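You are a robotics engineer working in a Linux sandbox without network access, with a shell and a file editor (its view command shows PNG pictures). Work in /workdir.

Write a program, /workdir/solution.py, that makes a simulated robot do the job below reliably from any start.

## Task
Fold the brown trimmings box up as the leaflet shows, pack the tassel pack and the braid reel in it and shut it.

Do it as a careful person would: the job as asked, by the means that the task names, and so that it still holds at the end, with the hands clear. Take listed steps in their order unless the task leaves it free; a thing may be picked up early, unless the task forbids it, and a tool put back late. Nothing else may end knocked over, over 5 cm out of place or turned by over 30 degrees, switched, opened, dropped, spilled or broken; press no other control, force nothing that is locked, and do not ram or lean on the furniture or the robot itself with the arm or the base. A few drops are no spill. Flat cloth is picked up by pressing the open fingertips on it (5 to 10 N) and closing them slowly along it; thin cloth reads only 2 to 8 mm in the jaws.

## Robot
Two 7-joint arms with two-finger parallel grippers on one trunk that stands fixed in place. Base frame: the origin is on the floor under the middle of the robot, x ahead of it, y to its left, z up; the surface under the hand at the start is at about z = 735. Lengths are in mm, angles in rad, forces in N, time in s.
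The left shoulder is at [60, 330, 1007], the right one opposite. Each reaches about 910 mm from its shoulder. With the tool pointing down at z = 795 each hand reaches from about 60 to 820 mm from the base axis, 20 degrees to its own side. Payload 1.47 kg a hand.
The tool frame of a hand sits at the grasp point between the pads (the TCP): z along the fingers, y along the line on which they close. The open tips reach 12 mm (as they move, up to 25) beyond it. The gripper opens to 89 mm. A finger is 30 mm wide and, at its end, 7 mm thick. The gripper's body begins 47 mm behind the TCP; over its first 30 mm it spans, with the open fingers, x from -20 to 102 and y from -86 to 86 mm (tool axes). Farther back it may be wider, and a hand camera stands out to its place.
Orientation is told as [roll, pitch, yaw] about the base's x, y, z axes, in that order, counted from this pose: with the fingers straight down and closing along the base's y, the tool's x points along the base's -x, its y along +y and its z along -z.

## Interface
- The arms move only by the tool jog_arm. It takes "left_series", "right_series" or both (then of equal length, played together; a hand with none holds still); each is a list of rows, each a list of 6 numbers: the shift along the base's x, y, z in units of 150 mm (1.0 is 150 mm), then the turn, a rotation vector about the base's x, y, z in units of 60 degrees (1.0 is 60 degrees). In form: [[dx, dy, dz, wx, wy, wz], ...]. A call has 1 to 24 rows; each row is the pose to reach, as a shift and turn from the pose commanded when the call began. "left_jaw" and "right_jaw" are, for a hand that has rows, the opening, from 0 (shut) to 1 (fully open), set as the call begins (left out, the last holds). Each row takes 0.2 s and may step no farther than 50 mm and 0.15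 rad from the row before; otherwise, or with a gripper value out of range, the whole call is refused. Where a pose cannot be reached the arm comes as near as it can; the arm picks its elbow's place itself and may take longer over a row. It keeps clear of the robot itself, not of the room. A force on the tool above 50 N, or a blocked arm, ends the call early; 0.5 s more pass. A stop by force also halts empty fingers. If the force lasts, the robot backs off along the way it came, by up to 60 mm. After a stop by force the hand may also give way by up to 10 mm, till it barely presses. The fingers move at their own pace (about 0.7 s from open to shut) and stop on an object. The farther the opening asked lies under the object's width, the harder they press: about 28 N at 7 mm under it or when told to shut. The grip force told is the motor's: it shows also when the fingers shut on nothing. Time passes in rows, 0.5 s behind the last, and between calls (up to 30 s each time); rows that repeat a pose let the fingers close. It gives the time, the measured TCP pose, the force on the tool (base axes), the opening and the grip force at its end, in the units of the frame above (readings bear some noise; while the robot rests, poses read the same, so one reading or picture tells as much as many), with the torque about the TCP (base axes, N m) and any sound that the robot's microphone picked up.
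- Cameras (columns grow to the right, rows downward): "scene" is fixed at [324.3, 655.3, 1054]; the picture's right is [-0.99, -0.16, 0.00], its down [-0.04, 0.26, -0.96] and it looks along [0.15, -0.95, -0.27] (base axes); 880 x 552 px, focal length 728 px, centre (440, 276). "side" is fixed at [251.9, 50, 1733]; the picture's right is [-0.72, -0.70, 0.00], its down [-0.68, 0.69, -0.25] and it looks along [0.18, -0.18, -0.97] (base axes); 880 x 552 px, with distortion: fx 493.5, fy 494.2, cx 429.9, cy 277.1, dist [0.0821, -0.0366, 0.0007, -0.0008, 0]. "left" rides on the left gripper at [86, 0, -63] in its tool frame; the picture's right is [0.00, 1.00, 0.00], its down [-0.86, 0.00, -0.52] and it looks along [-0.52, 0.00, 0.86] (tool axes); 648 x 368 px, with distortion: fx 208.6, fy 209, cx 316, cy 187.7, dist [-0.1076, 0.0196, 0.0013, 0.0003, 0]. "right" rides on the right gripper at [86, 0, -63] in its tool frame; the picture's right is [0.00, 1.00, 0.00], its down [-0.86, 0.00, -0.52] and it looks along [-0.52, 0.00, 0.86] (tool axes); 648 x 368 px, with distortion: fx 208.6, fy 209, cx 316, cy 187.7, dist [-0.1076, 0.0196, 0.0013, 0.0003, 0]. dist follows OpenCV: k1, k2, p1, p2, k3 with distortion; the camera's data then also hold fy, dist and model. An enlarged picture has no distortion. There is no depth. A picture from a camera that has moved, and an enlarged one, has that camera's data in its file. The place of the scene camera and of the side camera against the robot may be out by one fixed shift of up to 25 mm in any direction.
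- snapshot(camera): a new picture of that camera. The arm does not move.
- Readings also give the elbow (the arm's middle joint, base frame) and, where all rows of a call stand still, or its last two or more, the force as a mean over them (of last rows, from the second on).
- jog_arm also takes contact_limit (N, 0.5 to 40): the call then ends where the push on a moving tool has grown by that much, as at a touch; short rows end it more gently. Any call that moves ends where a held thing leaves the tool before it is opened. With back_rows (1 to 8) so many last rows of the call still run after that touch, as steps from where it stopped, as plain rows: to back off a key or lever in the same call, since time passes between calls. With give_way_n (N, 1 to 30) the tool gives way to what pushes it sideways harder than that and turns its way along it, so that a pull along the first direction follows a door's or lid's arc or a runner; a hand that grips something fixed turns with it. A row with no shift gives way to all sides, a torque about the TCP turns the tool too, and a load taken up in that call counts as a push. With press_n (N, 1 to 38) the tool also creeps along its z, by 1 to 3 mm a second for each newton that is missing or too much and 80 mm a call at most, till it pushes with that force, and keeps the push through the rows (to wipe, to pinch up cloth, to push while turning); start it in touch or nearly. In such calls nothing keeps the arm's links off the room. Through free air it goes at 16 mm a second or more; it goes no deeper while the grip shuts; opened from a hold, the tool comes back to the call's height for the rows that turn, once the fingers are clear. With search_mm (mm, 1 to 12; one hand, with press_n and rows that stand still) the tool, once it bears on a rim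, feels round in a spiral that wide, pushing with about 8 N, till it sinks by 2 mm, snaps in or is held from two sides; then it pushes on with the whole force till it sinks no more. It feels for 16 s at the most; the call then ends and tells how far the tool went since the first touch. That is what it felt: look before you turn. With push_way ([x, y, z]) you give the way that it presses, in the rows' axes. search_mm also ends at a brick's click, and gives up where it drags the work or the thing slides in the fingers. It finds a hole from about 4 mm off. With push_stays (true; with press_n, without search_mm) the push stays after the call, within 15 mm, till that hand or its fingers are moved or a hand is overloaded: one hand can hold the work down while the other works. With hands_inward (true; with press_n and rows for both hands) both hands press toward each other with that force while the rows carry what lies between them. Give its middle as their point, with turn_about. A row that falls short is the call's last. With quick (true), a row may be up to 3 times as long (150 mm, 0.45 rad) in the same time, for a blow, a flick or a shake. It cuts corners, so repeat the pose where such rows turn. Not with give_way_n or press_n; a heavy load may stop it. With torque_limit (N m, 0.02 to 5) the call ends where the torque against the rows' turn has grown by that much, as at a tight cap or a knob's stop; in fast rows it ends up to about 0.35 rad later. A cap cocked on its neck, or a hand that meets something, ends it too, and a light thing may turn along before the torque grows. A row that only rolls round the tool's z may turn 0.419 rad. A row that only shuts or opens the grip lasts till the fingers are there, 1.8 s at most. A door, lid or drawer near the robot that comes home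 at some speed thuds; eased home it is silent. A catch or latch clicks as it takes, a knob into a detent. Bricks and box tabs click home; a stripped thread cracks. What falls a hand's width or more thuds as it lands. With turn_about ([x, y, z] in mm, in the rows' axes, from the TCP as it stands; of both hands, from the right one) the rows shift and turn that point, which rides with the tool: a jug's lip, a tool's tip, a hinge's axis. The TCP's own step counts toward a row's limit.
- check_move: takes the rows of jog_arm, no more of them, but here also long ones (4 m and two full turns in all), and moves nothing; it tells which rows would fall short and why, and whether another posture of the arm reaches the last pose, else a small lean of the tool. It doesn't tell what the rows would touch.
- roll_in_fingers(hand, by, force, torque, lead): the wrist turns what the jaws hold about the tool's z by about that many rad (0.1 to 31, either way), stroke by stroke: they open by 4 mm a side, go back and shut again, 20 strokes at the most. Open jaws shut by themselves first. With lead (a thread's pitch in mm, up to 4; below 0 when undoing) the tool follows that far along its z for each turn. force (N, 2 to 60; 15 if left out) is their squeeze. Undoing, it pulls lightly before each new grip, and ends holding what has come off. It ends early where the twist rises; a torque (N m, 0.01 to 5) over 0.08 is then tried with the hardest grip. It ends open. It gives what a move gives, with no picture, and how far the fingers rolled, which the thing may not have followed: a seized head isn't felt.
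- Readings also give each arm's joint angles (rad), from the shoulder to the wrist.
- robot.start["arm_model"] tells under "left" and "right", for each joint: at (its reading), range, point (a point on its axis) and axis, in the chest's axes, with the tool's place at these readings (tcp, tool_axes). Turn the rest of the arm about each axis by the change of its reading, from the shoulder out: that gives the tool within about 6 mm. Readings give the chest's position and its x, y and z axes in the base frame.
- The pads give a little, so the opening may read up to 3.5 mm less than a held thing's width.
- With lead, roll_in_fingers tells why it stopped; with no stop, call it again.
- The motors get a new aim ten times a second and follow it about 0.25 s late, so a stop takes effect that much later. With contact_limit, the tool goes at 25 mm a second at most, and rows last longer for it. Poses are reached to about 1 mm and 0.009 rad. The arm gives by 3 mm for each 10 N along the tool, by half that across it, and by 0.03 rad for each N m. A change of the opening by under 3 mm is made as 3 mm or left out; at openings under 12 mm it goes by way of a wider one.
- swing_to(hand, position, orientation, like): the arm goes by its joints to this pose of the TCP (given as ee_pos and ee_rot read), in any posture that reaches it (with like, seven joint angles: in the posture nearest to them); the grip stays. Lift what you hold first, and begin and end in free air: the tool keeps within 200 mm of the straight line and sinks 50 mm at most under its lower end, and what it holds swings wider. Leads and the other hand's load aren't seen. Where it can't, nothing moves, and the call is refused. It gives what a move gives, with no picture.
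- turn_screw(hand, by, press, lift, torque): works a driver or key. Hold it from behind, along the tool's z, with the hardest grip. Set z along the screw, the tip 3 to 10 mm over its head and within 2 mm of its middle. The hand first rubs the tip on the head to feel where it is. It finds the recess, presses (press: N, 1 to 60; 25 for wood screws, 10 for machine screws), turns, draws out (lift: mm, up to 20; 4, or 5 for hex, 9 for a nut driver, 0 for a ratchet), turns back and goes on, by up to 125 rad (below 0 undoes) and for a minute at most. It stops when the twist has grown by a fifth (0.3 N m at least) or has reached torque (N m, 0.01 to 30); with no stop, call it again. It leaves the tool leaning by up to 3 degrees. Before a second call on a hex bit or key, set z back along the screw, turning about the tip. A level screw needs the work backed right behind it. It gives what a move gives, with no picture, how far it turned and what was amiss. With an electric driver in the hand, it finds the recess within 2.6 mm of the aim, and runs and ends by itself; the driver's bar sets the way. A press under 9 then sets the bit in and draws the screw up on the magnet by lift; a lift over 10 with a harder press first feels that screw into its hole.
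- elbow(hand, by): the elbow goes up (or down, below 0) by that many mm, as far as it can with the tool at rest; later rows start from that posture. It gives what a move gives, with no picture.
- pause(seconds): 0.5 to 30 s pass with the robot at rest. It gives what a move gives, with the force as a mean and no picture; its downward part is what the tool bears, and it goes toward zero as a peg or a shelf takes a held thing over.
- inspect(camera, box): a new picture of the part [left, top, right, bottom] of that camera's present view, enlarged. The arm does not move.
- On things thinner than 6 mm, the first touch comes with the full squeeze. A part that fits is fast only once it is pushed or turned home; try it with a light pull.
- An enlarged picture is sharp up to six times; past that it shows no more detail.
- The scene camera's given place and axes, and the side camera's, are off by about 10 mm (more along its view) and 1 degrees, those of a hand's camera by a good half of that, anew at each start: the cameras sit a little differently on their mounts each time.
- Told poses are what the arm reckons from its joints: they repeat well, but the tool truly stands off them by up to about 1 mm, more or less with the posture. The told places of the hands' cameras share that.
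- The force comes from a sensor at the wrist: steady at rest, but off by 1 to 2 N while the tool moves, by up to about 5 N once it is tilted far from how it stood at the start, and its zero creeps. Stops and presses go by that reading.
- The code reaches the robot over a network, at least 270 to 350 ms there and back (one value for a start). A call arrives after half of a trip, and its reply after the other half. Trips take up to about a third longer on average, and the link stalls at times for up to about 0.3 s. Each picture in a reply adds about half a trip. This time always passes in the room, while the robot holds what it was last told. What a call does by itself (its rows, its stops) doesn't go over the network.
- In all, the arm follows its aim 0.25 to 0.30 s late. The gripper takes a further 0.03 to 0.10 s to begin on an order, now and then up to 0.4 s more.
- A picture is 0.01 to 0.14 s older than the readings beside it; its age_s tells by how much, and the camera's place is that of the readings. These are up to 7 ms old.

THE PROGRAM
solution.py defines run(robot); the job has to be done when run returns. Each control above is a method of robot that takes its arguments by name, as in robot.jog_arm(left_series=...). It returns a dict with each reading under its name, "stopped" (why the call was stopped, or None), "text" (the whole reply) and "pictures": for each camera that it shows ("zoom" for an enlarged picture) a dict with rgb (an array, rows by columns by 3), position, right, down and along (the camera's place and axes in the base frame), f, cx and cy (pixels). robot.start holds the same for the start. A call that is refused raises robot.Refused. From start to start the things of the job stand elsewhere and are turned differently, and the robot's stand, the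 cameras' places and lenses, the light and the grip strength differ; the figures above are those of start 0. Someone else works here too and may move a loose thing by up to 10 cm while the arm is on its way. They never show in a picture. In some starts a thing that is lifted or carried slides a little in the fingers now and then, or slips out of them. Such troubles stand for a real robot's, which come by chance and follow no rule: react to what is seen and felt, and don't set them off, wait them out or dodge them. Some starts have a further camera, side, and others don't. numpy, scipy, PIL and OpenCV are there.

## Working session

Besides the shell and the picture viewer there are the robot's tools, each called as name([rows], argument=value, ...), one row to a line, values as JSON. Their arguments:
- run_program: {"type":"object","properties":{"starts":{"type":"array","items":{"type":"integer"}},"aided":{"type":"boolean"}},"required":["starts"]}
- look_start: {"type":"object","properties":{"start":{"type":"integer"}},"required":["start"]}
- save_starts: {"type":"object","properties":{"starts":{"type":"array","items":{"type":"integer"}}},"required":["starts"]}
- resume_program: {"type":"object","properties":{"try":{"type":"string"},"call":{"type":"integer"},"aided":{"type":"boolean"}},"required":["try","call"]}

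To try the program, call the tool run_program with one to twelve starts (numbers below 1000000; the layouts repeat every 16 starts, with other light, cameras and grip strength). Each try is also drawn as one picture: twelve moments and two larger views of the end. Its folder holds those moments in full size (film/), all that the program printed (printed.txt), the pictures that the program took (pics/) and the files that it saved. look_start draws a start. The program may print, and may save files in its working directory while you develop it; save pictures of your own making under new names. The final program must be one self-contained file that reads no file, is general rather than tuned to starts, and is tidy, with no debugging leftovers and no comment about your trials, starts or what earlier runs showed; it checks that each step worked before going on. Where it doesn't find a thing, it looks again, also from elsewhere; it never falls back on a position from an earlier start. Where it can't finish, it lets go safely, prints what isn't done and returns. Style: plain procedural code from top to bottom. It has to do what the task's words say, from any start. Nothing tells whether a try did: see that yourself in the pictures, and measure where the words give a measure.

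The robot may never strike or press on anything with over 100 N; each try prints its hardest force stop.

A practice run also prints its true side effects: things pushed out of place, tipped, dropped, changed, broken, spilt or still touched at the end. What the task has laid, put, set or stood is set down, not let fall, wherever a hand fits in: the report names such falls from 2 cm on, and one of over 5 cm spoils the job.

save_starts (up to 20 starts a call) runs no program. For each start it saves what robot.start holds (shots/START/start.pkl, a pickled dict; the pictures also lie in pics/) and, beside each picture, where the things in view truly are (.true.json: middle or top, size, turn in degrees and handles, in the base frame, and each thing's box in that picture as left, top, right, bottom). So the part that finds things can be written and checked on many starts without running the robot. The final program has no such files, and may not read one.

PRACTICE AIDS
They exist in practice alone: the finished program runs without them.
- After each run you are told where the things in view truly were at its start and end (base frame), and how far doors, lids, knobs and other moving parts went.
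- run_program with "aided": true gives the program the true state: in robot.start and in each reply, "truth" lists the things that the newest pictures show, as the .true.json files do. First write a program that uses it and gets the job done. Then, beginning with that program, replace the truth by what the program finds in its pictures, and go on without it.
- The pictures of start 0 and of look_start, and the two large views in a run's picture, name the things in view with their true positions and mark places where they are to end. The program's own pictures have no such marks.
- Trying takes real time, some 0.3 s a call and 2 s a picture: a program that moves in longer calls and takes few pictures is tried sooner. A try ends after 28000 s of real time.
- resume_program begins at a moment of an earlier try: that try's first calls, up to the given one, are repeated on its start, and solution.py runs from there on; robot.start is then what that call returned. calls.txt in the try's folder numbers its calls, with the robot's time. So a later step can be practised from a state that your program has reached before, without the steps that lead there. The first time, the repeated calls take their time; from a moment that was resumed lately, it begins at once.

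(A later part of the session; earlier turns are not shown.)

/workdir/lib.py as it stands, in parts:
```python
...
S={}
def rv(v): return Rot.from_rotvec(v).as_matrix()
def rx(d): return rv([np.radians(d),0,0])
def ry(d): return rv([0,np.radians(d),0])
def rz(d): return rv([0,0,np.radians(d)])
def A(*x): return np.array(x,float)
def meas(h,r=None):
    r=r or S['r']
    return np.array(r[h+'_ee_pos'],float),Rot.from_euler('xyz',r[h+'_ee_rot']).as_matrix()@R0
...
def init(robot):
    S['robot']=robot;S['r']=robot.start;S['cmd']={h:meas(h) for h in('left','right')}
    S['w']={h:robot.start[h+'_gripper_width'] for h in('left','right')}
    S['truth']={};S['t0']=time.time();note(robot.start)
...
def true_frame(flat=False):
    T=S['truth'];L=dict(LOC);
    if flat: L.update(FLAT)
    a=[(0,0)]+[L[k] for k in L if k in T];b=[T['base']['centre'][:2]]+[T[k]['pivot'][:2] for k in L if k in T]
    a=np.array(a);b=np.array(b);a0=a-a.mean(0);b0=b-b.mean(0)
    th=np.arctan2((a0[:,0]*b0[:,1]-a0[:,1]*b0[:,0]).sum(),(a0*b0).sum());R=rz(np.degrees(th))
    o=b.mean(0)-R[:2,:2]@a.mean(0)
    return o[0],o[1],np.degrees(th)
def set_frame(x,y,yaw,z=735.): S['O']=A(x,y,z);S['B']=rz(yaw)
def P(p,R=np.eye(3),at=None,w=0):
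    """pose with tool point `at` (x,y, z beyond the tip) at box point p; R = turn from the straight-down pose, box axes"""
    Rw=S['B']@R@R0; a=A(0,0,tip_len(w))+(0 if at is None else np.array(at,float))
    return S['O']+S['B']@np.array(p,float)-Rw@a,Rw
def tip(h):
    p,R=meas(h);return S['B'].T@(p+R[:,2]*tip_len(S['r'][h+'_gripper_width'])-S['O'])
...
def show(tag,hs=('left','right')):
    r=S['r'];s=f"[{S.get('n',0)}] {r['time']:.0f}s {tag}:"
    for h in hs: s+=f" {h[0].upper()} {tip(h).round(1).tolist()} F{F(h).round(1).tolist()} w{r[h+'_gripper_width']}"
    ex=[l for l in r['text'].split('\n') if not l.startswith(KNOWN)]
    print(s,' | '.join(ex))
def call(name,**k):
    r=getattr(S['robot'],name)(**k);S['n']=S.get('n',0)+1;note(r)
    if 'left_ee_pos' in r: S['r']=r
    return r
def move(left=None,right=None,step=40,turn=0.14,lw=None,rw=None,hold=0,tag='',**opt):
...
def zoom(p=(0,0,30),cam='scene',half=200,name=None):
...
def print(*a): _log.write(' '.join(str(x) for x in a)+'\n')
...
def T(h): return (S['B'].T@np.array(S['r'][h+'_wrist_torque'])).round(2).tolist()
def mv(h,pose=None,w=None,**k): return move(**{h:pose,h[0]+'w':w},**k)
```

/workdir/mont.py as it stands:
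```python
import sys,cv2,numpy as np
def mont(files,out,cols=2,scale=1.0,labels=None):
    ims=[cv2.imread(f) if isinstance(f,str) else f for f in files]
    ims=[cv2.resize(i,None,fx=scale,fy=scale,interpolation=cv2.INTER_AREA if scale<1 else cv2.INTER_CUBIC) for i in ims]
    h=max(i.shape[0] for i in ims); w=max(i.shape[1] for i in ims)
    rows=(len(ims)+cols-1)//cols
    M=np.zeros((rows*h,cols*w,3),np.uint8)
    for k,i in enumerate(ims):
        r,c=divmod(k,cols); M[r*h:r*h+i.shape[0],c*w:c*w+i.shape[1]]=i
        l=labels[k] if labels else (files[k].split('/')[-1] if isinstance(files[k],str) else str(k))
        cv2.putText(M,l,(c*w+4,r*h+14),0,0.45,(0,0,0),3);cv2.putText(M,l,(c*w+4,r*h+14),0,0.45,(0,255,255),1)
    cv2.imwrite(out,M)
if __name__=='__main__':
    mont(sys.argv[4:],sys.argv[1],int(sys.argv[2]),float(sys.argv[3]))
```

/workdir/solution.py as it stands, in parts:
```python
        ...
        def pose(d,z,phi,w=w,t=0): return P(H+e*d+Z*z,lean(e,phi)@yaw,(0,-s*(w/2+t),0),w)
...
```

```bash
cd /workdir; d=$(ls -d runs/* | tail -1); cat $d/log.txt; python3 mont.py v/a.png 4 0.5 $d/z*.jpg
```

```text
[1] 3s : L [0.0, 380.1, 262.3] F[0.2, 0.3, -0.4] w88.9 R [-0.2, -50.2, 203.2] F[-0.6, 0.0, -0.1] w60.7 
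[2] 5s : R [117.8, -0.9, 8.4] F[-0.2, -0.3, -0.1] w60.7 
[3] 8s press: R [117.4, 0.5, 1.3] F[-9.9, -2.8, 24.4] w65.6 
[-0.07, 0.59, 0.04]
[4] 9s press2: R [122.1, 0.6, -0.9] F[-4.0, -1.3, 20.0] w66.4 
[0.04, -0.06, -0.04]
[5] 11s pinch: R [122.0, 0.7, -1.0] F[-6.2, -1.2, 23.6] w61.2 
[-0.06, 0.1, 0.02] 12.3
       base=[390.0, -116.0, 736.0] -167.0 tilt 0
[7] 13s roll 12: R [119.4, -0.2, -4.1] F[0.7, -0.4, 4.1] w58.1 
[0.03, -0.04, 0.02] 2.1
       base=[384.0, -118.0, 736.0] -167.0 tilt 0
[9] 16s roll 25: R [117.3, -0.3, 2.4] F[-0.7, -0.9, 3.0] w56.8 stopped in row 4 (right hand): the held thing left the tool; the commanded pose is now the measured one
[0.1, -0.13, 0.06] 0.2
      left side=0.9 base=[381.0, -119.0, 736.0] -166.0 tilt 0
[11] 19s roll 40: R [110.0, -0.2, 19.4] F[-2.3, -1.7, 3.0] w56.1 
[0.02, -0.21, 0.07] 0.1
      left side=0.9 base=[373.0, -122.0, 736.0] -166.0 tilt 0
[13] 21s open: R [106.0, 0.2, 24.0] F[-1.0, -0.1, 2.6] w80.3 
      left side=0.9 base=[361.0, -125.0, 736.0] -165.0 tilt 0
[15] 24s : R [110.9, 0.3, 109.2] F[-0.7, -0.8, 0.0] w80.1 
      left side=0.9 base=[361.0, -126.0, 736.0] -165.0 tilt 0
[17] 27s : R [-118.8, -0.2, 7.1] F[-0.3, -0.3, 0.3] w61.2 
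[18] 30s press: R [-113.7, 0.3, 0.3] F[2.1, -2.5, 25.0] w66.4 
[0.01, -0.16, 0.02]
[19] 31s press2: R [-117.2, 0.5, -1.2] F[4.3, -3.1, 24.8] w66.9 
[-0.02, -0.07, 0.06]
[20] 33s pinch: R [-117.2, 0.4, -0.2] F[2.3, -3.6, 32.4] w60.5 
[-0.21, -0.01, 0.06] 16.5
      left side=0.9 right back ear=1.1 base=[361.0, -126.0, 737.0] -165.0 tilt 0
[22] 36s roll 12: R [-120.4, 0.2, -2.2] F[2.3, -0.3, 5.7] w55.7 
[-0.03, -0.07, 0.01] 1.1
      left side=0.9 right back ear=1.1 base=[354.0, -127.0, 736.0] -165.0 tilt 0
[24] 38s roll 25: R [-121.2, -0.2, 1.3] F[-0.8, -0.1, 3.0] w54.8 stopped in row 3 (right hand): the held thing left the tool; the commanded pose is now the measured one
[-0.0, 0.02, 0.01] 0.0
      left side=0.9 right back ear=1.1 base=[353.0, -127.0, 736.0] -165.0 tilt 0
[26] 41s roll 40: R [-110.3, -0.1, 19.4] F[0.1, 0.6, 3.0] w53.9 
[-0.04, -0.01, 0.05] 0.0
      left side=0.9 right back ear=1.1 base=[361.0, -126.0, 736.0] -166.0 tilt 0
[28] 43s open: R [-105.9, -0.0, 24.0] F[-0.4, 0.6, 2.8] w80.3 
      left side=0.9 right back ear=1.1 base=[370.0, -125.0, 736.0] -166.0 tilt 0
[30] 45s : R [-111.3, 0.2, 109.7] F[0.0, -0.3, 0.1] w80.1 
      left side=0.9 right back ear=1.1 base=[370.0, -125.0, 736.0] -166.0 tilt 0
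78.97439479827881
```

View /workdir/v/a.png

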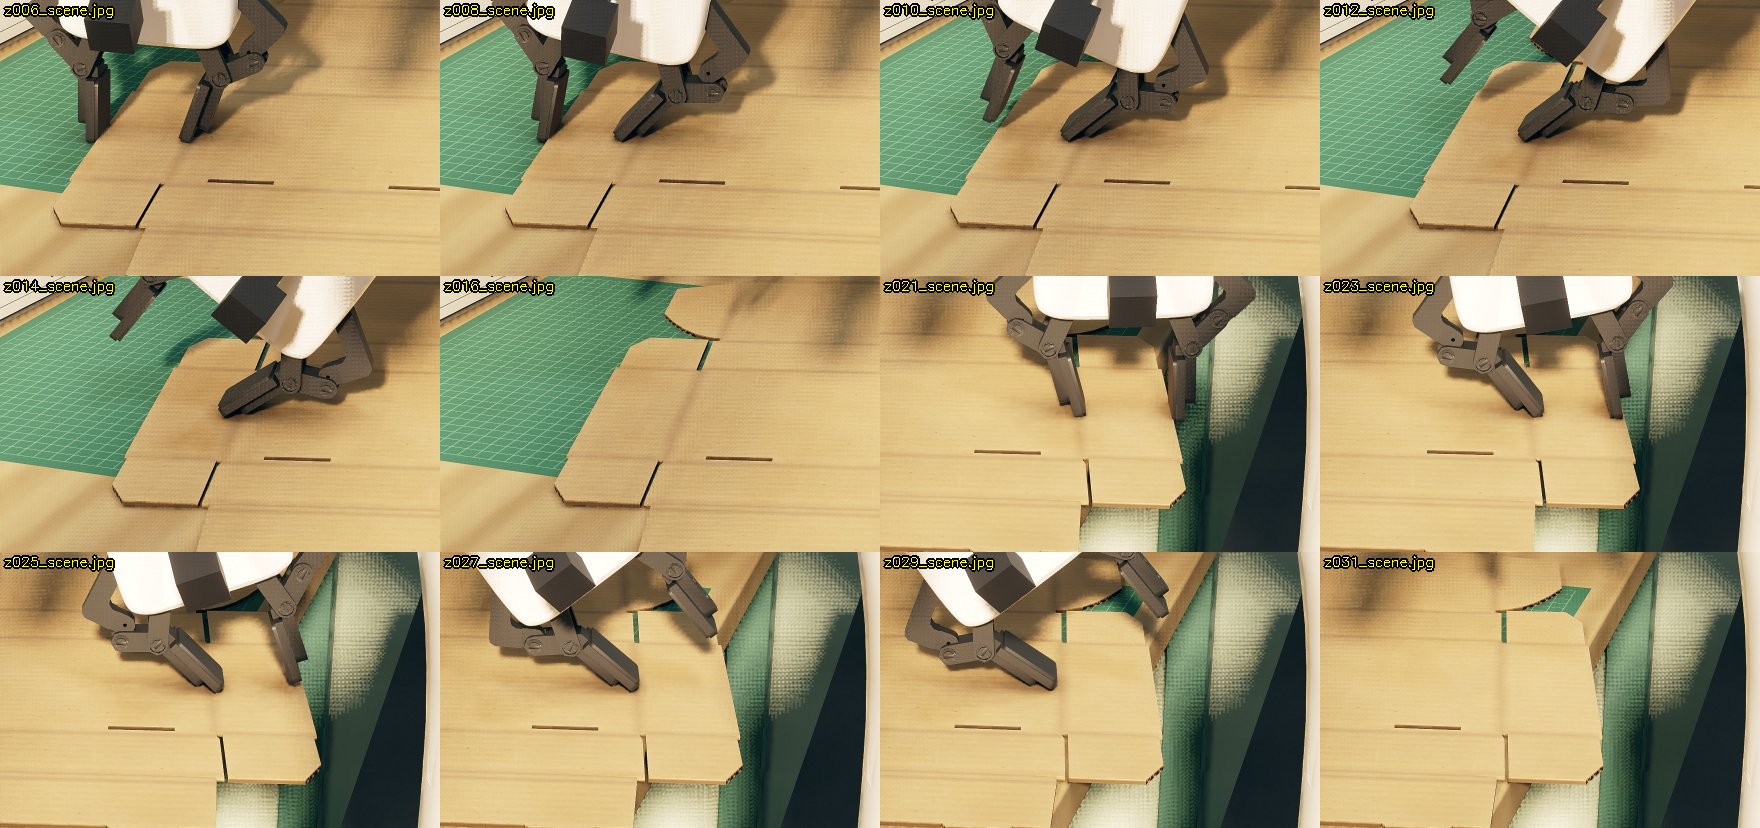

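```bash
cd /workdir; cat > e1.py <<'E'
def run(robot):
    init(robot);set_frame(385.61,-117.07,13.24)
    RR=rx(30);RL=rx(-20)
    move(right=[P((0,-5,100),RR),P((0,-5,9),RR)],left=[P((170,5,150),RL),P((168,5,6),RL)],rw=0,lw=0)
    move(right=S['cmd']['right'],hold=6,press_n=30,push_way=[0,0,-1],push_stays=True,tag='press')
    v=5;L=55.3;h='left'
    look=lambda: zoom((100,20,30),'scene',130)
    mv(h,S['cmd'][h],hold=4,press_n=4,push_way=[0,0,-1],tag='down')
    z0=tip(h)[2]
    mv(h,P((164,v,z0-0.6),RL),hold=1)
    mv(h,P((162-2.5,v,z0-0.6),RL),hold=2,tag='edge')
    u0=162-2.5-L;look()
    last=0
    for th in(15,40):
        mv(h,[P((u0+L*np.cos(np.radians(t)),v,z0+L*np.sin(np.radians(t))),RL) for t in np.arange(last+5,th+1,5)],hold=2,tag=f'arc {th}');last=th
        look()
    mv(h,P((175,v,30),RL));look()
    print(time.time()-S['t0'])
E
cat lib.py e1.py > solution.py
cat > last.sh <<'E'
d=$(ls -d runs/* | tail -1); cat $d/log.txt; python3 mont.py v/a.png ${1:-4} ${2:-0.45} $d/z*.jpg
E
```

```text
(no output)
```

run_program(starts=[4], aided=true)

```text
start 4: the program ran to its end; ended at 18 s after 12 calls; force stops 0; side effects: tr box is still touched; picture: runs/007_start4/film.png
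truly, at the start (base frame, mm): brown trimmings box middle [386.0, -117.0, 736.0], turned -167.0 degrees; tassel pack middle [429.0, 203.0, 752.0], turned -153.0 degrees; brown trimmings box inside top [386.0, -119.0, 738.0], turned -167.0 degrees; braid reel middle [394.0, 291.0, 752.0], turned -169.0 degrees; brown trimmings box back wall middle [410.0, -218.0, 736.0], turned to -0.0 degrees (shut 90.0, open 0.0); brown trimmings box left back ear middle [525.0, -190.0, 736.0], turned to 0.0 degrees (shut 90.0, open 0.0); trimmings board middle [412.0, 245.0, 739.0], turned -159.0 degrees; brown trimmings box left side middle [502.0, -90.0, 736.0], turned to -0.0 degrees (shut 90.0, open 0.0); brown trimmings box lid middle [432.0, -315.0, 736.0], turned to 0.0 degrees (shut 90.0, open 0.0); brown trimmings box right back ear middle [294.0, -244.0, 736.0], turned to 0.0 degrees (shut 90.0, open 0.0); brown trimmings box left lid wing middle [538.0, -293.0, 736.0], turned to 0.0 degrees (shut 90.0, open 0.0); brown trimmings box right side middle [270.0, -144.0, 736.0], turned to -0.0 degrees (shut 90.0, open 0.0); brown trimmings box right lid wing middle [328.0, -343.0, 736.0], turned to 0.0 degrees (shut 90.0, open 0.0); brown trimmings box front wall middle [362.0, -15.0, 736.0], turned to -0.0 degrees (shut 90.0, open 0.0); brown trimmings box left front ear middle [478.0, 10.0, 736.0], turned to -0.0 degrees (shut 90.0, open 0.0); brown trimmings box wall top middle [355.0, 15.0, 736.0], turned to -0.0 degrees (shut 90.0, open 0.0)
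truly, at the end (base frame, mm): brown trimmings box middle [386.0, -116.0, 736.0], turned -167.0 degrees; tassel pack middle [429.0, 203.0, 752.0], turned -153.0 degrees; brown trimmings box inside top [387.0, -118.0, 738.0], turned -167.0 degrees; braid reel middle [394.0, 291.0, 752.0], turned -169.0 degrees; brown trimmings box left side middle [502.0, -89.0, 737.0], turned to 0.1 degrees (shut 90.0, open 0.0); brown trimmings box back wall middle [410.0, -218.0, 736.0], turned to 0.1 degrees (shut 90.0, open 0.0); brown trimmings box left front ear middle [479.0, 11.0, 737.0], turned to -0.0 degrees (shut 90.0, open 0.0); brown trimmings box right side middle [270.0, -144.0, 736.0], turned to 0.1 degrees (shut 90.0, open 0.0); brown trimmings box front wall middle [362.0, -15.0, 736.0], turned to -0.0 degrees (shut 90.0, open 0.0); brown trimmings box left back ear middle [526.0, -189.0, 737.0], turned to 0.1 degrees (shut 90.0, open 0.0); brown trimmings box right back ear middle [294.0, -244.0, 737.0], turned to 0.1 degrees (shut 90.0, open 0.0); brown trimmings box wall top middle [355.0, 15.0, 737.0], turned to -0.0 degrees (shut 90.0, open 0.0); brown trimmings box right front ear middle [247.0, -44.0, 737.0], turned to -0.0 degrees (shut 90.0, open 0.0); brown trimmings box inner wall middle [348.0, 45.0, 737.0], turned to -0.0 degrees (shut 90.0, open 0.0); brown trimmings box lid middle [433.0, -314.0, 737.0], turned to -0.1 degrees (shut 90.0, open 0.0); brown trimmings box right lid wing middle [329.0, -342.0, 737.0], turned to 0.0 degrees (shut 90.0, open 0.0)
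truly, parts that move: brown trimmings box back wall turns from 90 (shut) to 0 (open) degrees: -0 at the start, -0 to 0.1 on the way, 0.1 at the end; brown trimmings box left back ear turns from 90 (shut) to 0 (open) degrees: 0 at the start, 0 to 0.1 on the way, 0.1 at the end; brown trimmings box left side turns from 90 (shut) to 0 (open) degrees: -0 at the start, -0 to 0.1 on the way, 0.1 at the end; brown trimmings box lid turns from 90 (shut) to 0 (open) degrees: 0 at the start, -0.1 to 0 on the way, -0.1 at the end; brown trimmings box right back ear turns from 90 (shut) to 0 (open) degrees: 0 at the start, 0 to 0.1 on the way, 0.1 at the end; brown trimmings box left lid wing turns from 90 (shut) to 0 (open) degrees: 0 at the start, 0 to 0 on the way, 0 at the end; brown trimmings box right side turns from 90 (shut) to 0 (open) degrees: -0 at the start, -0 to 0.1 on the way, 0.1 at the end; brown trimmings box right lid wing turns from 90 (shut) to 0 (open) degrees: 0 at the start, 0 to 0 on the way, 0 at the end
```

```bash
cd /workdir; sh last.sh
```

```text
[1] 4s : L [168.1, 4.3, 6.7] F[-0.0, 0.3, 0.4] w0.0 R [-0.4, -5.4, 8.8] F[-0.3, -0.7, 1.3] w0.0 
[2] 6s press: R [-0.4, -5.1, 3.4] F[-9.0, -5.7, 31.2] w0.0 
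[3] 8s down: L [168.3, 5.0, 1.5] F[-1.8, 2.8, 5.5] w0.0 
[4] 9s : L [167.0, 5.3, 1.7] F[2.5, 0.5, 5.0] w0.0 
[5] 11s edge: L [163.4, 5.3, 1.8] F[3.1, 0.7, 4.8] w0.0 
       base=[386.0, -117.0, 736.0] -167.0 tilt 0
[7] 13s arc 15: L [157.3, 5.4, 12.4] F[0.3, 0.4, -0.2] w0.0 
       base=[386.0, -117.0, 736.0] -167.0 tilt 0
[9] 16s arc 40: L [145.7, 5.9, 33.8] F[0.3, 0.2, -0.4] w0.0 
       base=[386.0, -116.0, 736.0] -167.0 tilt 0
[11] 18s : L [174.6, 5.8, 25.7] F[0.3, 0.3, -0.5] w0.0 
       base=[386.0, -116.0, 736.0] -167.0 tilt 0
30.371704816818237
```

View /workdir/v/a.png

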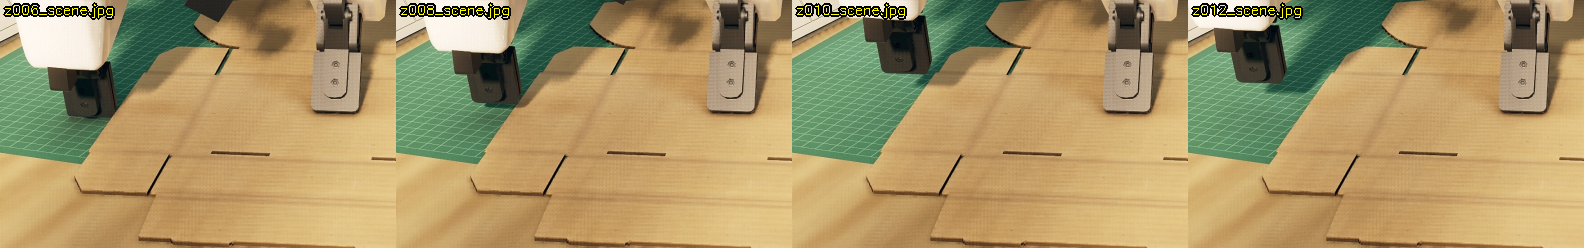

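```bash
cd /workdir; cat > e1.py <<'E'
def run(robot):
    init(robot);set_frame(385.61,-117.07,13.24)
    RR=rx(30)
    move(right=[P((-20,-5,100),RR),P((-20,-5,9),RR)],left=[P((170,5,150))],rw=0,lw=0)
    move(right=S['cmd']['right'],hold=6,press_n=30,push_way=[0,0,-1],push_stays=True,tag='press')
    v=5;L=55.3;h='left';B=S['B']
    look=lambda: zoom((120,0,20),'scene',80)
    for name,RL,at,w,f,ths in(('side',rx(-20),(15,0,0),0,12,(12,)),('back',rz(90),(0,5,0),0,12,(12,)),('pad',ry(8)@rz(90),(0,-44.5,0),89,12,(12,)),('side',rx(-20),(15,0,0),0,15,(15,30,45))):
      try:
        print(name)
        if name=='back': RL=rx(-20)@RL;at=(-15,5,0)
        if name=='pad': RL=rx(-20)@RL;at=(-15,-44.5,0)
        Q=lambda u,z: P((u,v+20*(name!='side'),z),RL,at,w)
        mv(h,[Q(152,40),Q(149,5)],w=w)
        mv(h,S['cmd'][h],hold=3,press_n=3,push_way=[0,0,-1],tag='down')
        d=A(-1,0,-0.3);d/=np.linalg.norm(d)
        mv(h,S['cmd'][h],hold=4,press_n=f,push_way=list(B@d),tag='edge')
        last=0
        for th in ths:
            p,R=S['cmd'][h];c=lambda t:B@A(np.cos(np.radians(t)),0,np.sin(np.radians(t)))
            mv(h,[(p,R)]*3+[(p+L*(c(t)-c(last)),R) for t in np.linspace(last,th,5)[1:]],hold=2,press_n=f,push_way=list(-c((th+last)/2)),push_stays=True,tag=f'arc {th}');last=th
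            look()
        p,R=S['cmd'][h];mv(h,(p+B@A(30,0,0),R));look()
      except robot.Refused as e: print(e)
    print(time.time()-S['t0'])
E
cat lib.py e1.py > solution.py
```

```text
(no output)
```

run_program(starts=[4], aided=true)

```text
start 4: the program ran to its end; ended at 57 s after 34 calls; force stops 0; side effects: tr box is still touched; picture: runs/008_start4/film.png
truly, at the start (base frame, mm): brown trimmings box middle [386.0, -117.0, 736.0], turned -167.0 degrees; tassel pack middle [429.0, 203.0, 752.0], turned -153.0 degrees; brown trimmings box inside top [386.0, -119.0, 738.0], turned -167.0 degrees; braid reel middle [394.0, 291.0, 752.0], turned -169.0 degrees; brown trimmings box back wall middle [410.0, -218.0, 736.0], turned to -0.0 degrees (shut 90.0, open 0.0); brown trimmings box left back ear middle [525.0, -190.0, 736.0], turned to 0.0 degrees (shut 90.0, open 0.0); trimmings board middle [412.0, 245.0, 739.0], turned -159.0 degrees; brown trimmings box left side middle [502.0, -90.0, 736.0], turned to -0.0 degrees (shut 90.0, open 0.0); brown trimmings box lid middle [432.0, -315.0, 736.0], turned to 0.0 degrees (shut 90.0, open 0.0); brown trimmings box right back ear middle [294.0, -244.0, 736.0], turned to 0.0 degrees (shut 90.0, open 0.0); brown trimmings box left lid wing middle [538.0, -293.0, 736.0], turned to 0.0 degrees (shut 90.0, open 0.0); brown trimmings box right side middle [270.0, -144.0, 736.0], turned to -0.0 degrees (shut 90.0, open 0.0); brown trimmings box right lid wing middle [328.0, -343.0, 736.0], turned to 0.0 degrees (shut 90.0, open 0.0); brown trimmings box front wall middle [362.0, -15.0, 736.0], turned to -0.0 degrees (shut 90.0, open 0.0); brown trimmings box left front ear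 middle [478.0, 10.0, 736.0], turned to -0.0 degrees (shut 90.0, open 0.0); brown trimmings box wall top middle [355.0, 15.0, 736.0], turned to -0.0 degrees (shut 90.0, open 0.0)
truly, at the end (base frame, mm): brown trimmings box middle [386.0, -116.0, 736.0], turned -167.0 degrees; tassel pack middle [429.0, 203.0, 752.0], turned -153.0 degrees; brown trimmings box inside top [386.0, -118.0, 738.0], turned -167.0 degrees; braid reel middle [394.0, 291.0, 752.0], turned -169.0 degrees; brown trimmings box left side middle [502.0, -88.0, 736.0], turned to 0.1 degrees (shut 90.0, open 0.0); brown trimmings box back wall middle [410.0, -217.0, 736.0], turned to 0.1 degrees (shut 90.0, open 0.0); brown trimmings box right side middle [270.0, -144.0, 737.0], turned to 0.1 degrees (shut 90.0, open 0.0); brown trimmings box front wall middle [362.0, -15.0, 736.0], turned to 0.0 degrees (shut 90.0, open 0.0); brown trimmings box left front ear middle [478.0, 11.0, 737.0], turned to 0.3 degrees (shut 90.0, open 0.0); brown trimmings box wall top middle [355.0, 15.0, 737.0], turned to -0.0 degrees (shut 90.0, open 0.0); brown trimmings box right back ear middle [294.0, -243.0, 737.0], turned to 0.1 degrees (shut 90.0, open 0.0); brown trimmings box left back ear middle [526.0, -188.0, 737.0], turned to 0.4 degrees (shut 90.0, open 0.0); brown trimmings box right front ear middle [246.0, -44.0, 737.0], turned to 0.0 degrees (shut 90.0, open 0.0); brown trimmings box inner wall middle [347.0, 45.0, 737.0], turned to -0.0 degrees (shut 90.0, open 0.0); brown trimmings box lid middle [433.0, -314.0, 737.0], turned to -0.1 degrees (shut 90.0, open 0.0); brown trimmings box right lid wing middle [329.0, -342.0, 737.0], turned to 0.0 degrees (shut 90.0, open 0.0)
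truly, parts that move: brown trimmings box back wall turns from 90 (shut) to 0 (open) degrees: -0 at the start, -0 to 0.1 on the way, 0.1 at the end; brown trimmings box left back ear turns from 90 (shut) to 0 (open) degrees: 0 at the start, 0 to 0.4 on the way, 0.4 at the end; brown trimmings box left side turns from 90 (shut) to 0 (open) degrees: -0 at the start, -0 to 8.6 on the way, 0.1 at the end; brown trimmings box lid turns from 90 (shut) to 0 (open) degrees: 0 at the start, -0.1 to 0 on the way, -0.1 at the end; brown trimmings box right back ear turns from 90 (shut) to 0 (open) degrees: 0 at the start, 0 to 0.1 on the way, 0.1 at the end; brown trimmings box left lid wing turns from 90 (shut) to 0 (open) degrees: 0 at the start, 0 to 0 on the way, 0 at the end; brown trimmings box right side turns from 90 (shut) to 0 (open) degrees: -0 at the start, -0 to 0.1 on the way, 0.1 at the end; brown trimmings box right lid wing turns from 90 (shut) to 0 (open) degrees: 0 at the start, 0 to 0 on the way, 0 at the end
```

```bash
cd /workdir; sh last.sh 5 0.4
```

```text
[1] 3s : L [169.1, 5.1, 150.1] F[0.0, 0.1, -0.2] w0.0 R [-20.7, -5.2, 8.9] F[-0.5, -0.7, 1.1] w0.0 
[2] 6s press: R [-20.7, -5.1, 3.6] F[-7.8, -5.1, 29.6] w0.0 
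side
[3] 8s : L [163.2, 5.3, 5.2] F[0.0, 0.2, -0.5] w0.0 
[4] 9s down: L [164.1, 5.0, 1.5] F[-0.7, 1.1, 3.3] w0.0 
[5] 11s edge: L [162.0, 5.6, 1.8] F[9.6, -0.7, 4.4] w0.0 
[6] 14s arc 12: L [160.6, 6.6, 10.0] F[12.7, -2.0, -0.6] w0.0 
      left side=8.6 base=[386.0, -116.0, 736.0] -167.0 tilt 0
[8] 15s : L [177.8, 5.3, 6.3] F[-0.2, 0.0, -0.6] w0.0 
      left side=0.6 base=[386.0, -116.0, 736.0] -167.0 tilt 0
back
[10] 19s : L [143.6, 8.4, 8.7] F[0.4, -0.2, 1.0] w0.0 
[11] 21s down: L [143.5, 8.6, 8.5] F[-0.0, 1.1, 3.4] w0.0 
[12] 23s edge: L [135.5, 9.2, 8.3] F[3.8, 0.5, 6.8] w0.0 
[13] 26s arc 12: L [103.9, 9.6, 11.8] F[0.1, 0.6, -0.4] w0.0 
       base=[386.0, -116.0, 736.0] -167.0 tilt 0
[15] 28s : L [121.2, 9.8, 10.3] F[0.1, 0.5, -0.3] w0.0 
       base=[386.0, -116.0, 736.0] -167.0 tilt 0
pad
[17] 30s : L [92.8, 12.9, 14.6] F[0.5, 0.3, 0.0] w88.9 
[18] 31s down: L [93.1, 12.6, 13.4] F[0.6, 0.8, 3.0] w89.1 
[19] 33s edge: L [84.9, 12.1, 13.3] F[4.1, 0.8, 6.8] w89.1 
[20] 36s arc 12: L [53.8, 12.4, 16.4] F[0.3, 0.3, -0.3] w88.9 
       base=[386.0, -116.0, 736.0] -167.0 tilt 0
[22] 38s : L [71.9, 12.7, 15.1] F[0.1, 0.4, -0.5] w88.9 
       base=[386.0, -116.0, 736.0] -167.0 tilt 0
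side
[24] 42s : L [152.3, 5.9, 4.1] F[0.4, 0.9, 1.6] w0.0 
[25] 43s down: L [152.1, 5.9, 4.1] F[-0.2, 2.6, 3.1] w0.0 
[26] 45s edge: L [140.2, 4.8, 3.9] F[4.4, 1.0, 7.1] w0.0 
[27] 48s arc 15: L [99.9, 4.9, 7.4] F[0.2, 0.3, -0.6] w0.0 
       base=[386.0, -116.0, 736.0] -167.0 tilt 0
[29] 51s arc 30: L [41.7, 5.6, 4.4] F[1.1, 0.9, 2.6] w0.0 
       base=[386.0, -116.0, 736.0] -167.0 tilt 0
[31] 54s arc 45: L [22.3, 5.1, 4.3] F[15.0, -3.7, 1.4] w0.0 
       base=[386.0, -116.0, 736.0] -167.0 tilt 0
[33] 56s : L [35.3, 3.9, 3.7] F[-4.8, 1.2, 7.9] w0.0 
       base=[386.0, -116.0, 736.0] -167.0 tilt 0
98.61388564109802
```

View /workdir/v/a.png

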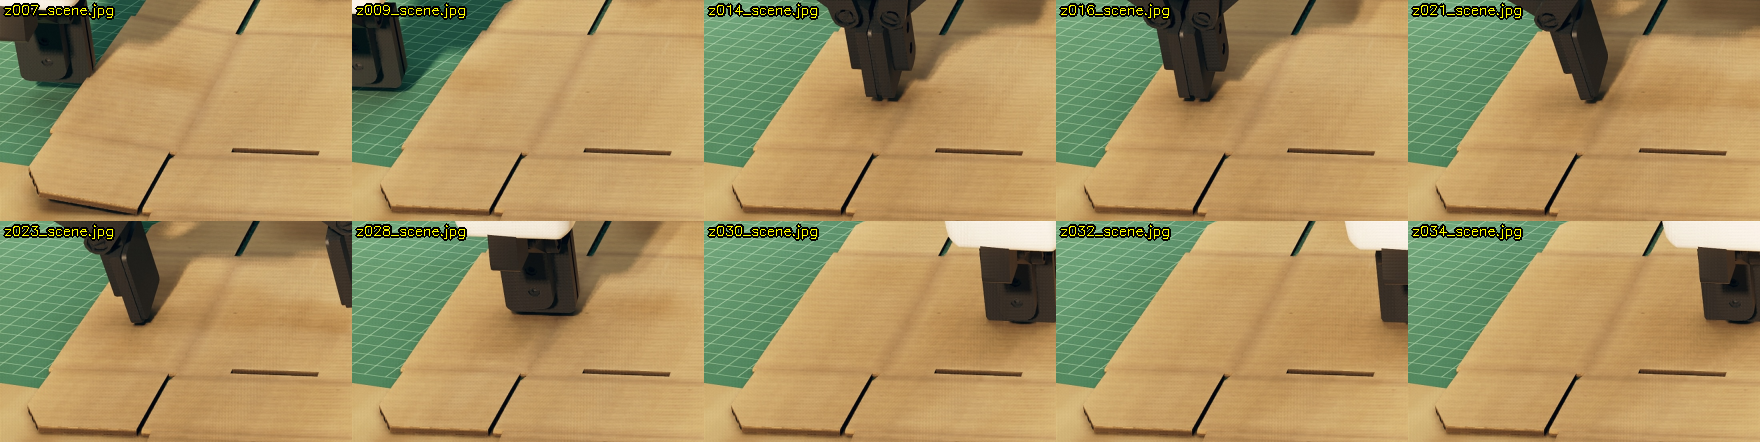

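```bash
cd /workdir; cat >> lib.py <<'E'
def sync(h):
    p,R=meas(h);q,Q=S['cmd'][h]
    if np.linalg.norm(p-q)>1.2: print('   sync',h,(S['B'].T@(p-q)).round(1));q=p
    if Rot.from_matrix(R@Q.T).magnitude()>0.008: Q=R
    S['cmd'][h]=(q,Q)
def rel(h,d,**k):
    p,R=S['cmd'][h];return mv(h,(p+S['B']@np.array(d,float),R),**k)
def press(h,f,d=(0,0,-1),hold=4,**k):
    d=np.array(d,float);return mv(h,S['cmd'][h],hold=hold,press_n=f,push_way=list(S['B']@d/np.linalg.norm(d)),**k)
E
cat > e1.py <<'E'
def run(robot):
    init(robot);set_frame(385.61,-117.07,13.24)
    RR=rx(30)
    move(right=[P((-20,-5,100),RR),P((-20,-5,8),RR)],left=[P((170,5,150))],rw=0,lw=0)
    for z in(6,5,4,3,2,0,-2,-5): mv('right',P((-20,-5,z),RR),tag=f'z={z}')
    press('right',30,push_stays=True)
    v=5;L=55.3;h='left';B=S['B']
    look=lambda: zoom((120,0,20),'scene',80)
    for name,RL,at,w,f,ths in(('back',rx(-10)@rz(90),(-15,5,0),0,12,(12,)),('pad',rx(-10)@ry(8)@rz(90),(-15,-44.5,0),89,12,(12,)),('side',rx(-20),(15,0,0),0,15,(15,30,45))):
      try:
        print(name)
        Q=lambda u,z: P((u,v+30*(name!='side'),z),RL,at,w)
        mv(h,Q(152,40),w=w);sync(h);mv(h,Q(151,4))
        press(h,3,tag='down')
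        press(h,f,(-1,0,-0.25),tag='edge',hold=6)
        last=0
        for th in ths:
            p,R=S['cmd'][h];c=lambda t:B@A(np.cos(np.radians(t)),0,np.sin(np.radians(t)))
            mv(h,[(p+L*(c(t)-c(last)),R) for t in np.linspace(last,th,5)[1:]],hold=2,tag=f'arc {th}');last=th
            look()
            call('pause',seconds=2);show('wait',[h])
        rel(h,(30,0,0));look()
      except robot.Refused as e: print(e)
    print(time.time()-S['t0'])
E
cat lib.py e1.py > solution.py
```

```text
(no output)
```

run_program(starts=[4], aided=true)

```text
start 4: the program ran to its end; ended at 74 s after 43 calls; force stops 0; side effects: tr box is still touched; picture: runs/009_start4/film.png
truly, at the start (base frame, mm): brown trimmings box middle [386.0, -117.0, 736.0], turned -167.0 degrees; tassel pack middle [429.0, 203.0, 752.0], turned -153.0 degrees; brown trimmings box inside top [386.0, -119.0, 738.0], turned -167.0 degrees; braid reel middle [394.0, 291.0, 752.0], turned -169.0 degrees; brown trimmings box back wall middle [410.0, -218.0, 736.0], turned to -0.0 degrees (shut 90.0, open 0.0); brown trimmings box left back ear middle [525.0, -190.0, 736.0], turned to 0.0 degrees (shut 90.0, open 0.0); trimmings board middle [412.0, 245.0, 739.0], turned -159.0 degrees; brown trimmings box left side middle [502.0, -90.0, 736.0], turned to -0.0 degrees (shut 90.0, open 0.0); brown trimmings box lid middle [432.0, -315.0, 736.0], turned to 0.0 degrees (shut 90.0, open 0.0); brown trimmings box right back ear middle [294.0, -244.0, 736.0], turned to 0.0 degrees (shut 90.0, open 0.0); brown trimmings box left lid wing middle [538.0, -293.0, 736.0], turned to 0.0 degrees (shut 90.0, open 0.0); brown trimmings box right side middle [270.0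, -144.0, 736.0], turned to -0.0 degrees (shut 90.0, open 0.0); brown trimmings box right lid wing middle [328.0, -343.0, 736.0], turned to 0.0 degrees (shut 90.0, open 0.0); brown trimmings box front wall middle [362.0, -15.0, 736.0], turned to -0.0 degrees (shut 90.0, open 0.0); brown trimmings box left front ear middle [478.0, 10.0, 736.0], turned to -0.0 degrees (shut 90.0, open 0.0); brown trimmings box wall top middle [355.0, 15.0, 736.0], turned to -0.0 degrees (shut 90.0, open 0.0)
truly, at the end (base frame, mm): brown trimmings box middle [384.0, -115.0, 736.0], turned -166.0 degrees; tassel pack middle [429.0, 203.0, 752.0], turned -153.0 degrees; brown trimmings box inside top [385.0, -117.0, 738.0], turned -166.0 degrees; braid reel middle [394.0, 291.0, 752.0], turned -169.0 degrees; brown trimmings box left side middle [498.0, -86.0, 747.0], turned to 22.6 degrees (shut 90.0, open 0.0); brown trimmings box back wall middle [410.0, -216.0, 736.0], turned to 0.1 degrees (shut 90.0, open 0.0); brown trimmings box right side middle [269.0, -145.0, 737.0], turned to 0.1 degrees (shut 90.0, open 0.0); brown trimmings box left front ear middle [472.0, 13.0, 747.0], turned to -0.0 degrees (shut 90.0, open 0.0); brown trimmings box front wall middle [358.0, -14.0, 736.0], turned to -0.0 degrees (shut 90.0, open 0.0); brown trimmings box left back ear middle [523.0, -186.0, 747.0], turned to 0.1 degrees (shut 90.0, open 0.0); brown trimmings box right back ear middle [294.0, -244.0, 737.0], turned to 0.1 degrees (shut 90.0, open 0.0); brown trimmings box wall top middle [351.0, 16.0, 737.0], turned to -0.0 degrees (shut 90.0, open 0.0); brown trimmings box right front ear middle [244.0, -45.0, 737.0], turned to -0.0 degrees (shut 90.0, open 0.0); brown trimmings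 box inner wall middle [343.0, 45.0, 737.0], turned to -0.0 degrees (shut 90.0, open 0.0); brown trimmings box lid middle [435.0, -312.0, 737.0], turned to -0.1 degrees (shut 90.0, open 0.0); brown trimmings box right lid wing middle [331.0, -342.0, 737.0], turned to 0.0 degrees (shut 90.0, open 0.0)
truly, parts that move: brown trimmings box back wall turns from 90 (shut) to 0 (open) degrees: -0 at the start, -0 to 0.1 on the way, 0.1 at the end; brown trimmings box left back ear turns from 90 (shut) to 0 (open) degrees: 0 at the start, 0 to 0.1 on the way, 0.1 at the end; brown trimmings box left side turns from 90 (shut) to 0 (open) degrees: -0 at the start, -0 to 45.8 on the way, 22.6 at the end; brown trimmings box lid turns from 90 (shut) to 0 (open) degrees: 0 at the start, -0.1 to 0 on the way, -0.1 at the end; brown trimmings box right back ear turns from 90 (shut) to 0 (open) degrees: 0 at the start, 0 to 0.1 on the way, 0.1 at the end; brown trimmings box left lid wing turns from 90 (shut) to 0 (open) degrees: 0 at the start, 0 to 0 on the way, 0 at the end; brown trimmings box right side turns from 90 (shut) to 0 (open) degrees: -0 at the start, -0 to 0.1 on the way, 0.1 at the end; brown trimmings box right lid wing turns from 90 (shut) to 0 (open) degrees: 0 at the start, 0 to 0 on the way, 0 at the end
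```

```bash
cd /workdir; sh last.sh 4 0.4
```

```text
[1] 4s : L [170.0, 5.5, 150.0] F[-0.1, 0.0, 0.0] w0.0 R [-20.9, -5.8, 7.6] F[-0.4, -0.7, 1.0] w0.0 
[2] 5s z=6: R [-20.2, -5.4, 5.9] F[-0.4, -1.0, 1.2] w0.0 
[3] 6s z=5: R [-20.4, -5.0, 5.2] F[-0.9, -0.7, 2.3] w0.0 
[4] 7s z=4: R [-20.4, -5.0, 5.0] F[-1.3, -0.8, 3.8] w0.0 
[5] 8s z=3: R [-20.4, -5.0, 4.7] F[-2.0, -1.2, 6.8] w0.0 
[6] 9s z=2: R [-20.1, -5.2, 4.4] F[-2.8, -1.6, 9.8] w0.0 
[7] 10s z=0: R [-20.1, -5.2, 3.9] F[-4.0, -2.2, 13.3] w0.0 
[8] 11s z=-2: R [-20.2, -5.2, 3.6] F[-5.6, -3.0, 19.3] w0.0 
[9] 12s z=-5: R [-20.2, -5.3, 3.4] F[-7.8, -4.7, 28.6] w0.0 
[10] 14s : R [-20.1, -5.1, 3.4] F[-8.1, -4.8, 29.1] w0.0 
back
[11] 18s : L [156.7, 20.7, 42.9] F[0.4, 0.1, -0.4] w0.0 
[12] 19s : L [156.0, 20.7, 6.6] F[0.4, 0.2, -0.3] w0.0 
[13] 21s down: L [155.9, 20.4, 2.5] F[-1.1, 1.9, 4.5] w0.0 
[14] 23s edge: L [152.5, 20.7, 2.8] F[10.3, -0.9, 4.9] w0.0 
[15] 25s arc 12: L [150.8, 22.0, 10.8] F[11.7, -1.6, -0.7] w0.0 
      left side=8.5 base=[386.0, -116.0, 736.0] -166.0 tilt 0
[17] 29s wait: L [150.7, 22.3, 10.8] F[11.5, -1.0, -0.2] w0.0 
[18] 30s : L [171.0, 20.1, 7.4] F[0.3, 0.3, -0.1] w0.0 
      left side=0.8 base=[386.0, -116.0, 736.0] -166.0 tilt 0
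pad
[20] 32s : L [97.1, 21.4, 42.0] F[-0.1, 0.3, -0.2] w88.9 
   sync left [-10.5   0.   -6.7]
[21] 33s : L [107.0, 21.3, 12.1] F[0.1, 0.2, -0.3] w88.9 
[22] 35s down: L [108.1, 21.1, 9.0] F[0.0, 0.6, 2.5] w89.1 
[23] 37s edge: L [101.6, 21.2, 8.4] F[10.4, -1.1, 3.8] w89.1 
[24] 39s arc 12: L [100.3, 21.9, 17.0] F[12.3, -1.0, -0.5] w89.1 
      left side=9.4 base=[385.0, -116.0, 736.0] -166.0 tilt 0
[26] 43s wait: L [100.2, 22.1, 17.0] F[11.7, -0.9, -0.3] w89.1 
[27] 44s : L [119.4, 21.7, 13.6] F[0.3, 0.4, -0.1] w88.9 
       base=[385.0, -116.0, 736.0] -166.0 tilt 0
side
[29] 49s : L [157.5, 5.8, 33.3] F[0.2, 0.1, -0.3] w0.0 
   sync left [-9.8  0.3 -6.5]
[30] 50s : L [165.4, 4.2, 4.3] F[-0.1, 0.1, -0.3] w0.0 
[31] 52s down: L [165.5, 3.7, 1.6] F[-1.1, 2.0, 4.1] w0.0 
[32] 55s edge: L [161.3, 4.2, 1.8] F[14.3, -1.5, 4.6] w0.0 
[33] 57s arc 15: L [159.3, 5.7, 12.8] F[15.0, -2.2, -0.3] w0.0 
      left side=11.6 base=[385.0, -115.0, 736.0] -166.0 tilt 0
[35] 60s wait: L [159.2, 6.1, 12.8] F[14.7, -1.6, 0.0] w0.0 
[36] 62s arc 30: L [153.2, 6.2, 28.5] F[13.9, -0.6, 3.0] w0.0 
      left side=29.0 base=[384.0, -115.0, 736.0] -166.0 tilt 0
[38] 66s wait: L [153.1, 6.2, 28.6] F[13.7, -0.2, 3.4] w0.0 
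[39] 68s arc 45: L [143.9, 5.8, 41.0] F[11.5, 0.9, 6.1] w0.0 
      left side=45.6 base=[384.0, -115.0, 736.0] -166.0 tilt 0
[41] 71s wait: L [143.7, 5.9, 41.2] F[11.4, 1.2, 6.4] w0.0 
[42] 73s : L [161.8, 3.9, 34.0] F[-0.2, -0.1, -0.6] w0.0 
      left side=22.6 base=[384.0, -115.0, 736.0] -166.0 tilt 0
126.79880499839783
```

View /workdir/v/a.png

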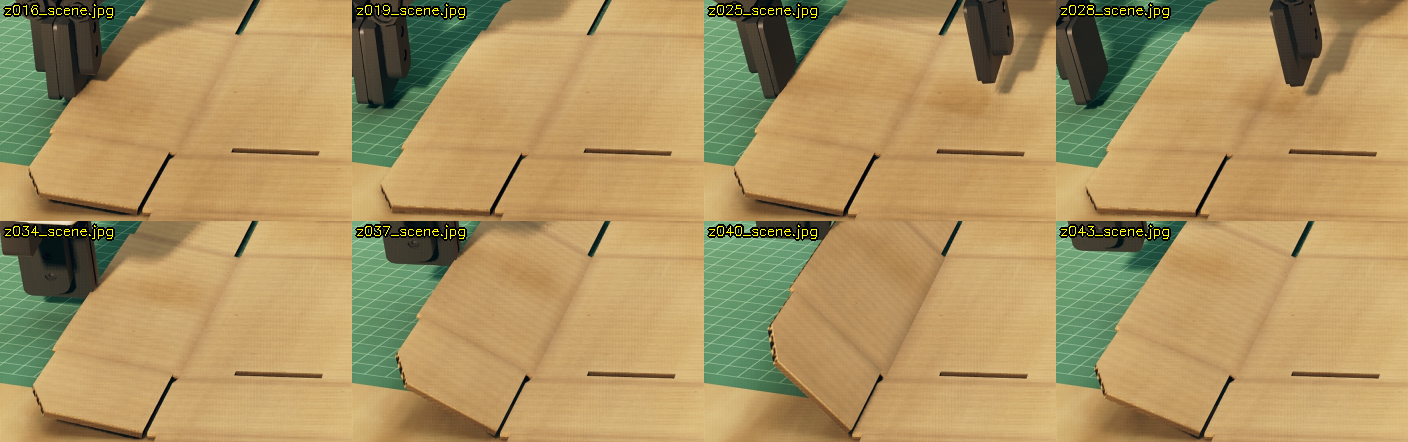

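```bash
cd /workdir
cat >> lib.py <<'E'
def fk(h,q):
    m=S['model'][h];R=np.eye(3);t=np.zeros(3);pts=[];axs=[]
    for a,p,d in zip(np.array(m['axis']),np.array(m['point']),np.array(q)-m['at']):
        pts.append(R@p+t);axs.append(R@a);Q=rv(a/np.linalg.norm(a)*d);t=t+R@(p-Q@p);R=R@Q
    c=A(0,0,1007)
    return R@np.array(m['tcp'])+t+c,R@np.array(m['tool_axes']).T,np.array(pts)+c,np.array(axs)
KJ=A(1500,1500,1000,1000,1000,800,800)*1e3
def give(h,f=None):
    p,R,pts,axs=fk(h,S['r'][h+'_joint angles']);J=np.cross(axs,p+20*R[:,2]-pts).T
    return (J/KJ)@J.T@(np.array(S['r'][h+'_wrist_force']) if f is None else f)
_press=press
def press(h,*a,**k):
    r=_press(h,*a,**k);p,R=meas(h);S['cmd'][h]=(p-give(h),S.get('R0'+h,R));print('   give',(S['B'].T@give(h)).round(1));return r
_init=init
def init(robot):
    _init(robot);S['model']=robot.start.get('arm_model') or pickle.load(open('/workdir/shots/0/start.pkl','rb'))['arm_model']
E
python3 - <<'E'
import re
s=open('/workdir/lib.py').read()
s=s.replace("r=_press(h,*a,**k);p,R=meas(h);S['cmd'][h]=(p-give(h),S.get('R0'+h,R))","Q=S['cmd'][h][1];r=_press(h,*a,**k);p,R=meas(h);S['cmd'][h]=(p-give(h),Q)")
import pickle
m=pickle.load(open('/workdir/shots/0/start.pkl','rb'))['arm_model']
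s=s.replace("pickle.load(open('/workdir/shots/0/start.pkl','rb'))['arm_model']",repr(m))
open('/workdir/lib.py','w').write(s)
E
cat > prim.py <<'E'
LEAN={'left':rx(-30),'right':rx(30)}
def hold(h,p,f=30,R=None,up=90):
    R=LEAN[h] if R is None else R
    mv(h,P((p[0],p[1],up),R),w=0);sync(h);mv(h,P((p[0],p[1],7),R));press(h,f,hold=5,tag='hold')
def reach(h,pose,n=2,tag='reach'):
    for i in range(n):
        e=pose[0]-meas(h)[0]
        if np.linalg.norm(e)<1: break
        mv(h,(S['cmd'][h][0]+e,pose[1]),tag=tag)
def lift(h,H,e,L,R,at,f=14,top=50,up=40):
    H=np.array(H,float);e=np.array(e,float);B=S['B']
    Q=lambda d,z: P(H+e*d+Z*z,R,at)
    mv(h,Q(L+4,up),w=0);sync(h);mv(h,Q(L+4,4))
    press(h,3,tag='down',hold=3)
    press(h,f,-e-0.25*Z,tag='edge',hold=6)
    p,Rc=S['cmd'][h];c=lambda t:B@(e*np.cos(np.radians(t))+Z*np.sin(np.radians(t)))
    mv(h,[(p+L*(c(t)-c(0)),Rc) for t in np.linspace(0,top,13)[1:]],tag='arc')
    return Q
E
cat > e1.py <<'E'
def run(robot):
    init(robot);set_frame(385.61,-117.07,13.24)
    look=lambda: zoom((0,0,30),'scene',170)
    move(right=P((100,-100,200),LEAN['right']),left=P((0,100,200),LEAN['left']),lw=0,rw=0)
    hold('left',(0,0))
    h='right';Q=lift(h,(91.5,0,0),(1,0,0),55.3,LEAN[h],(15,0,0))
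    for a in(90,105,115):
        d=1.4/np.cos(np.radians(a-90))-36*np.tan(np.radians(a-90))
        mv(h,Q(d,40),step=8,tag=f'over {a}');reach(h,Q(d,40));look()
        mv(h,Q(d+30,40));look()
    call('pause',seconds=20);look()
    mv(h,Q(d,40),step=8,tag=f'over {a}');reach(h,Q(d,40));look();call('pause',seconds=20);show('held',[h]);mv(h,Q(d+30,40));look()
    mv(h,Q(d+30,100))
    mv('left',[P((0,0,100),LEAN['left']),P((-166,0,100),LEAN['left'])])
    set_frame(*true_frame())
    hold('right',(0,0))
    h='left';Q=lift(h,(-91.5,0,0),(-1,0,0),55.3,LEAN[h],(-15,0,0))
    for a in(113,):
        d=1.4/np.cos(np.radians(a-90))-36*np.tan(np.radians(a-90))
        mv(h,Q(d,40),step=8,tag=f'over {a}');reach(h,Q(d,40));look()
        mv(h,Q(d+30,40));look()
    print(time.time()-S['t0'])
E
cat lib.py prim.py e1.py > solution.py
```

```text
(no output)
```

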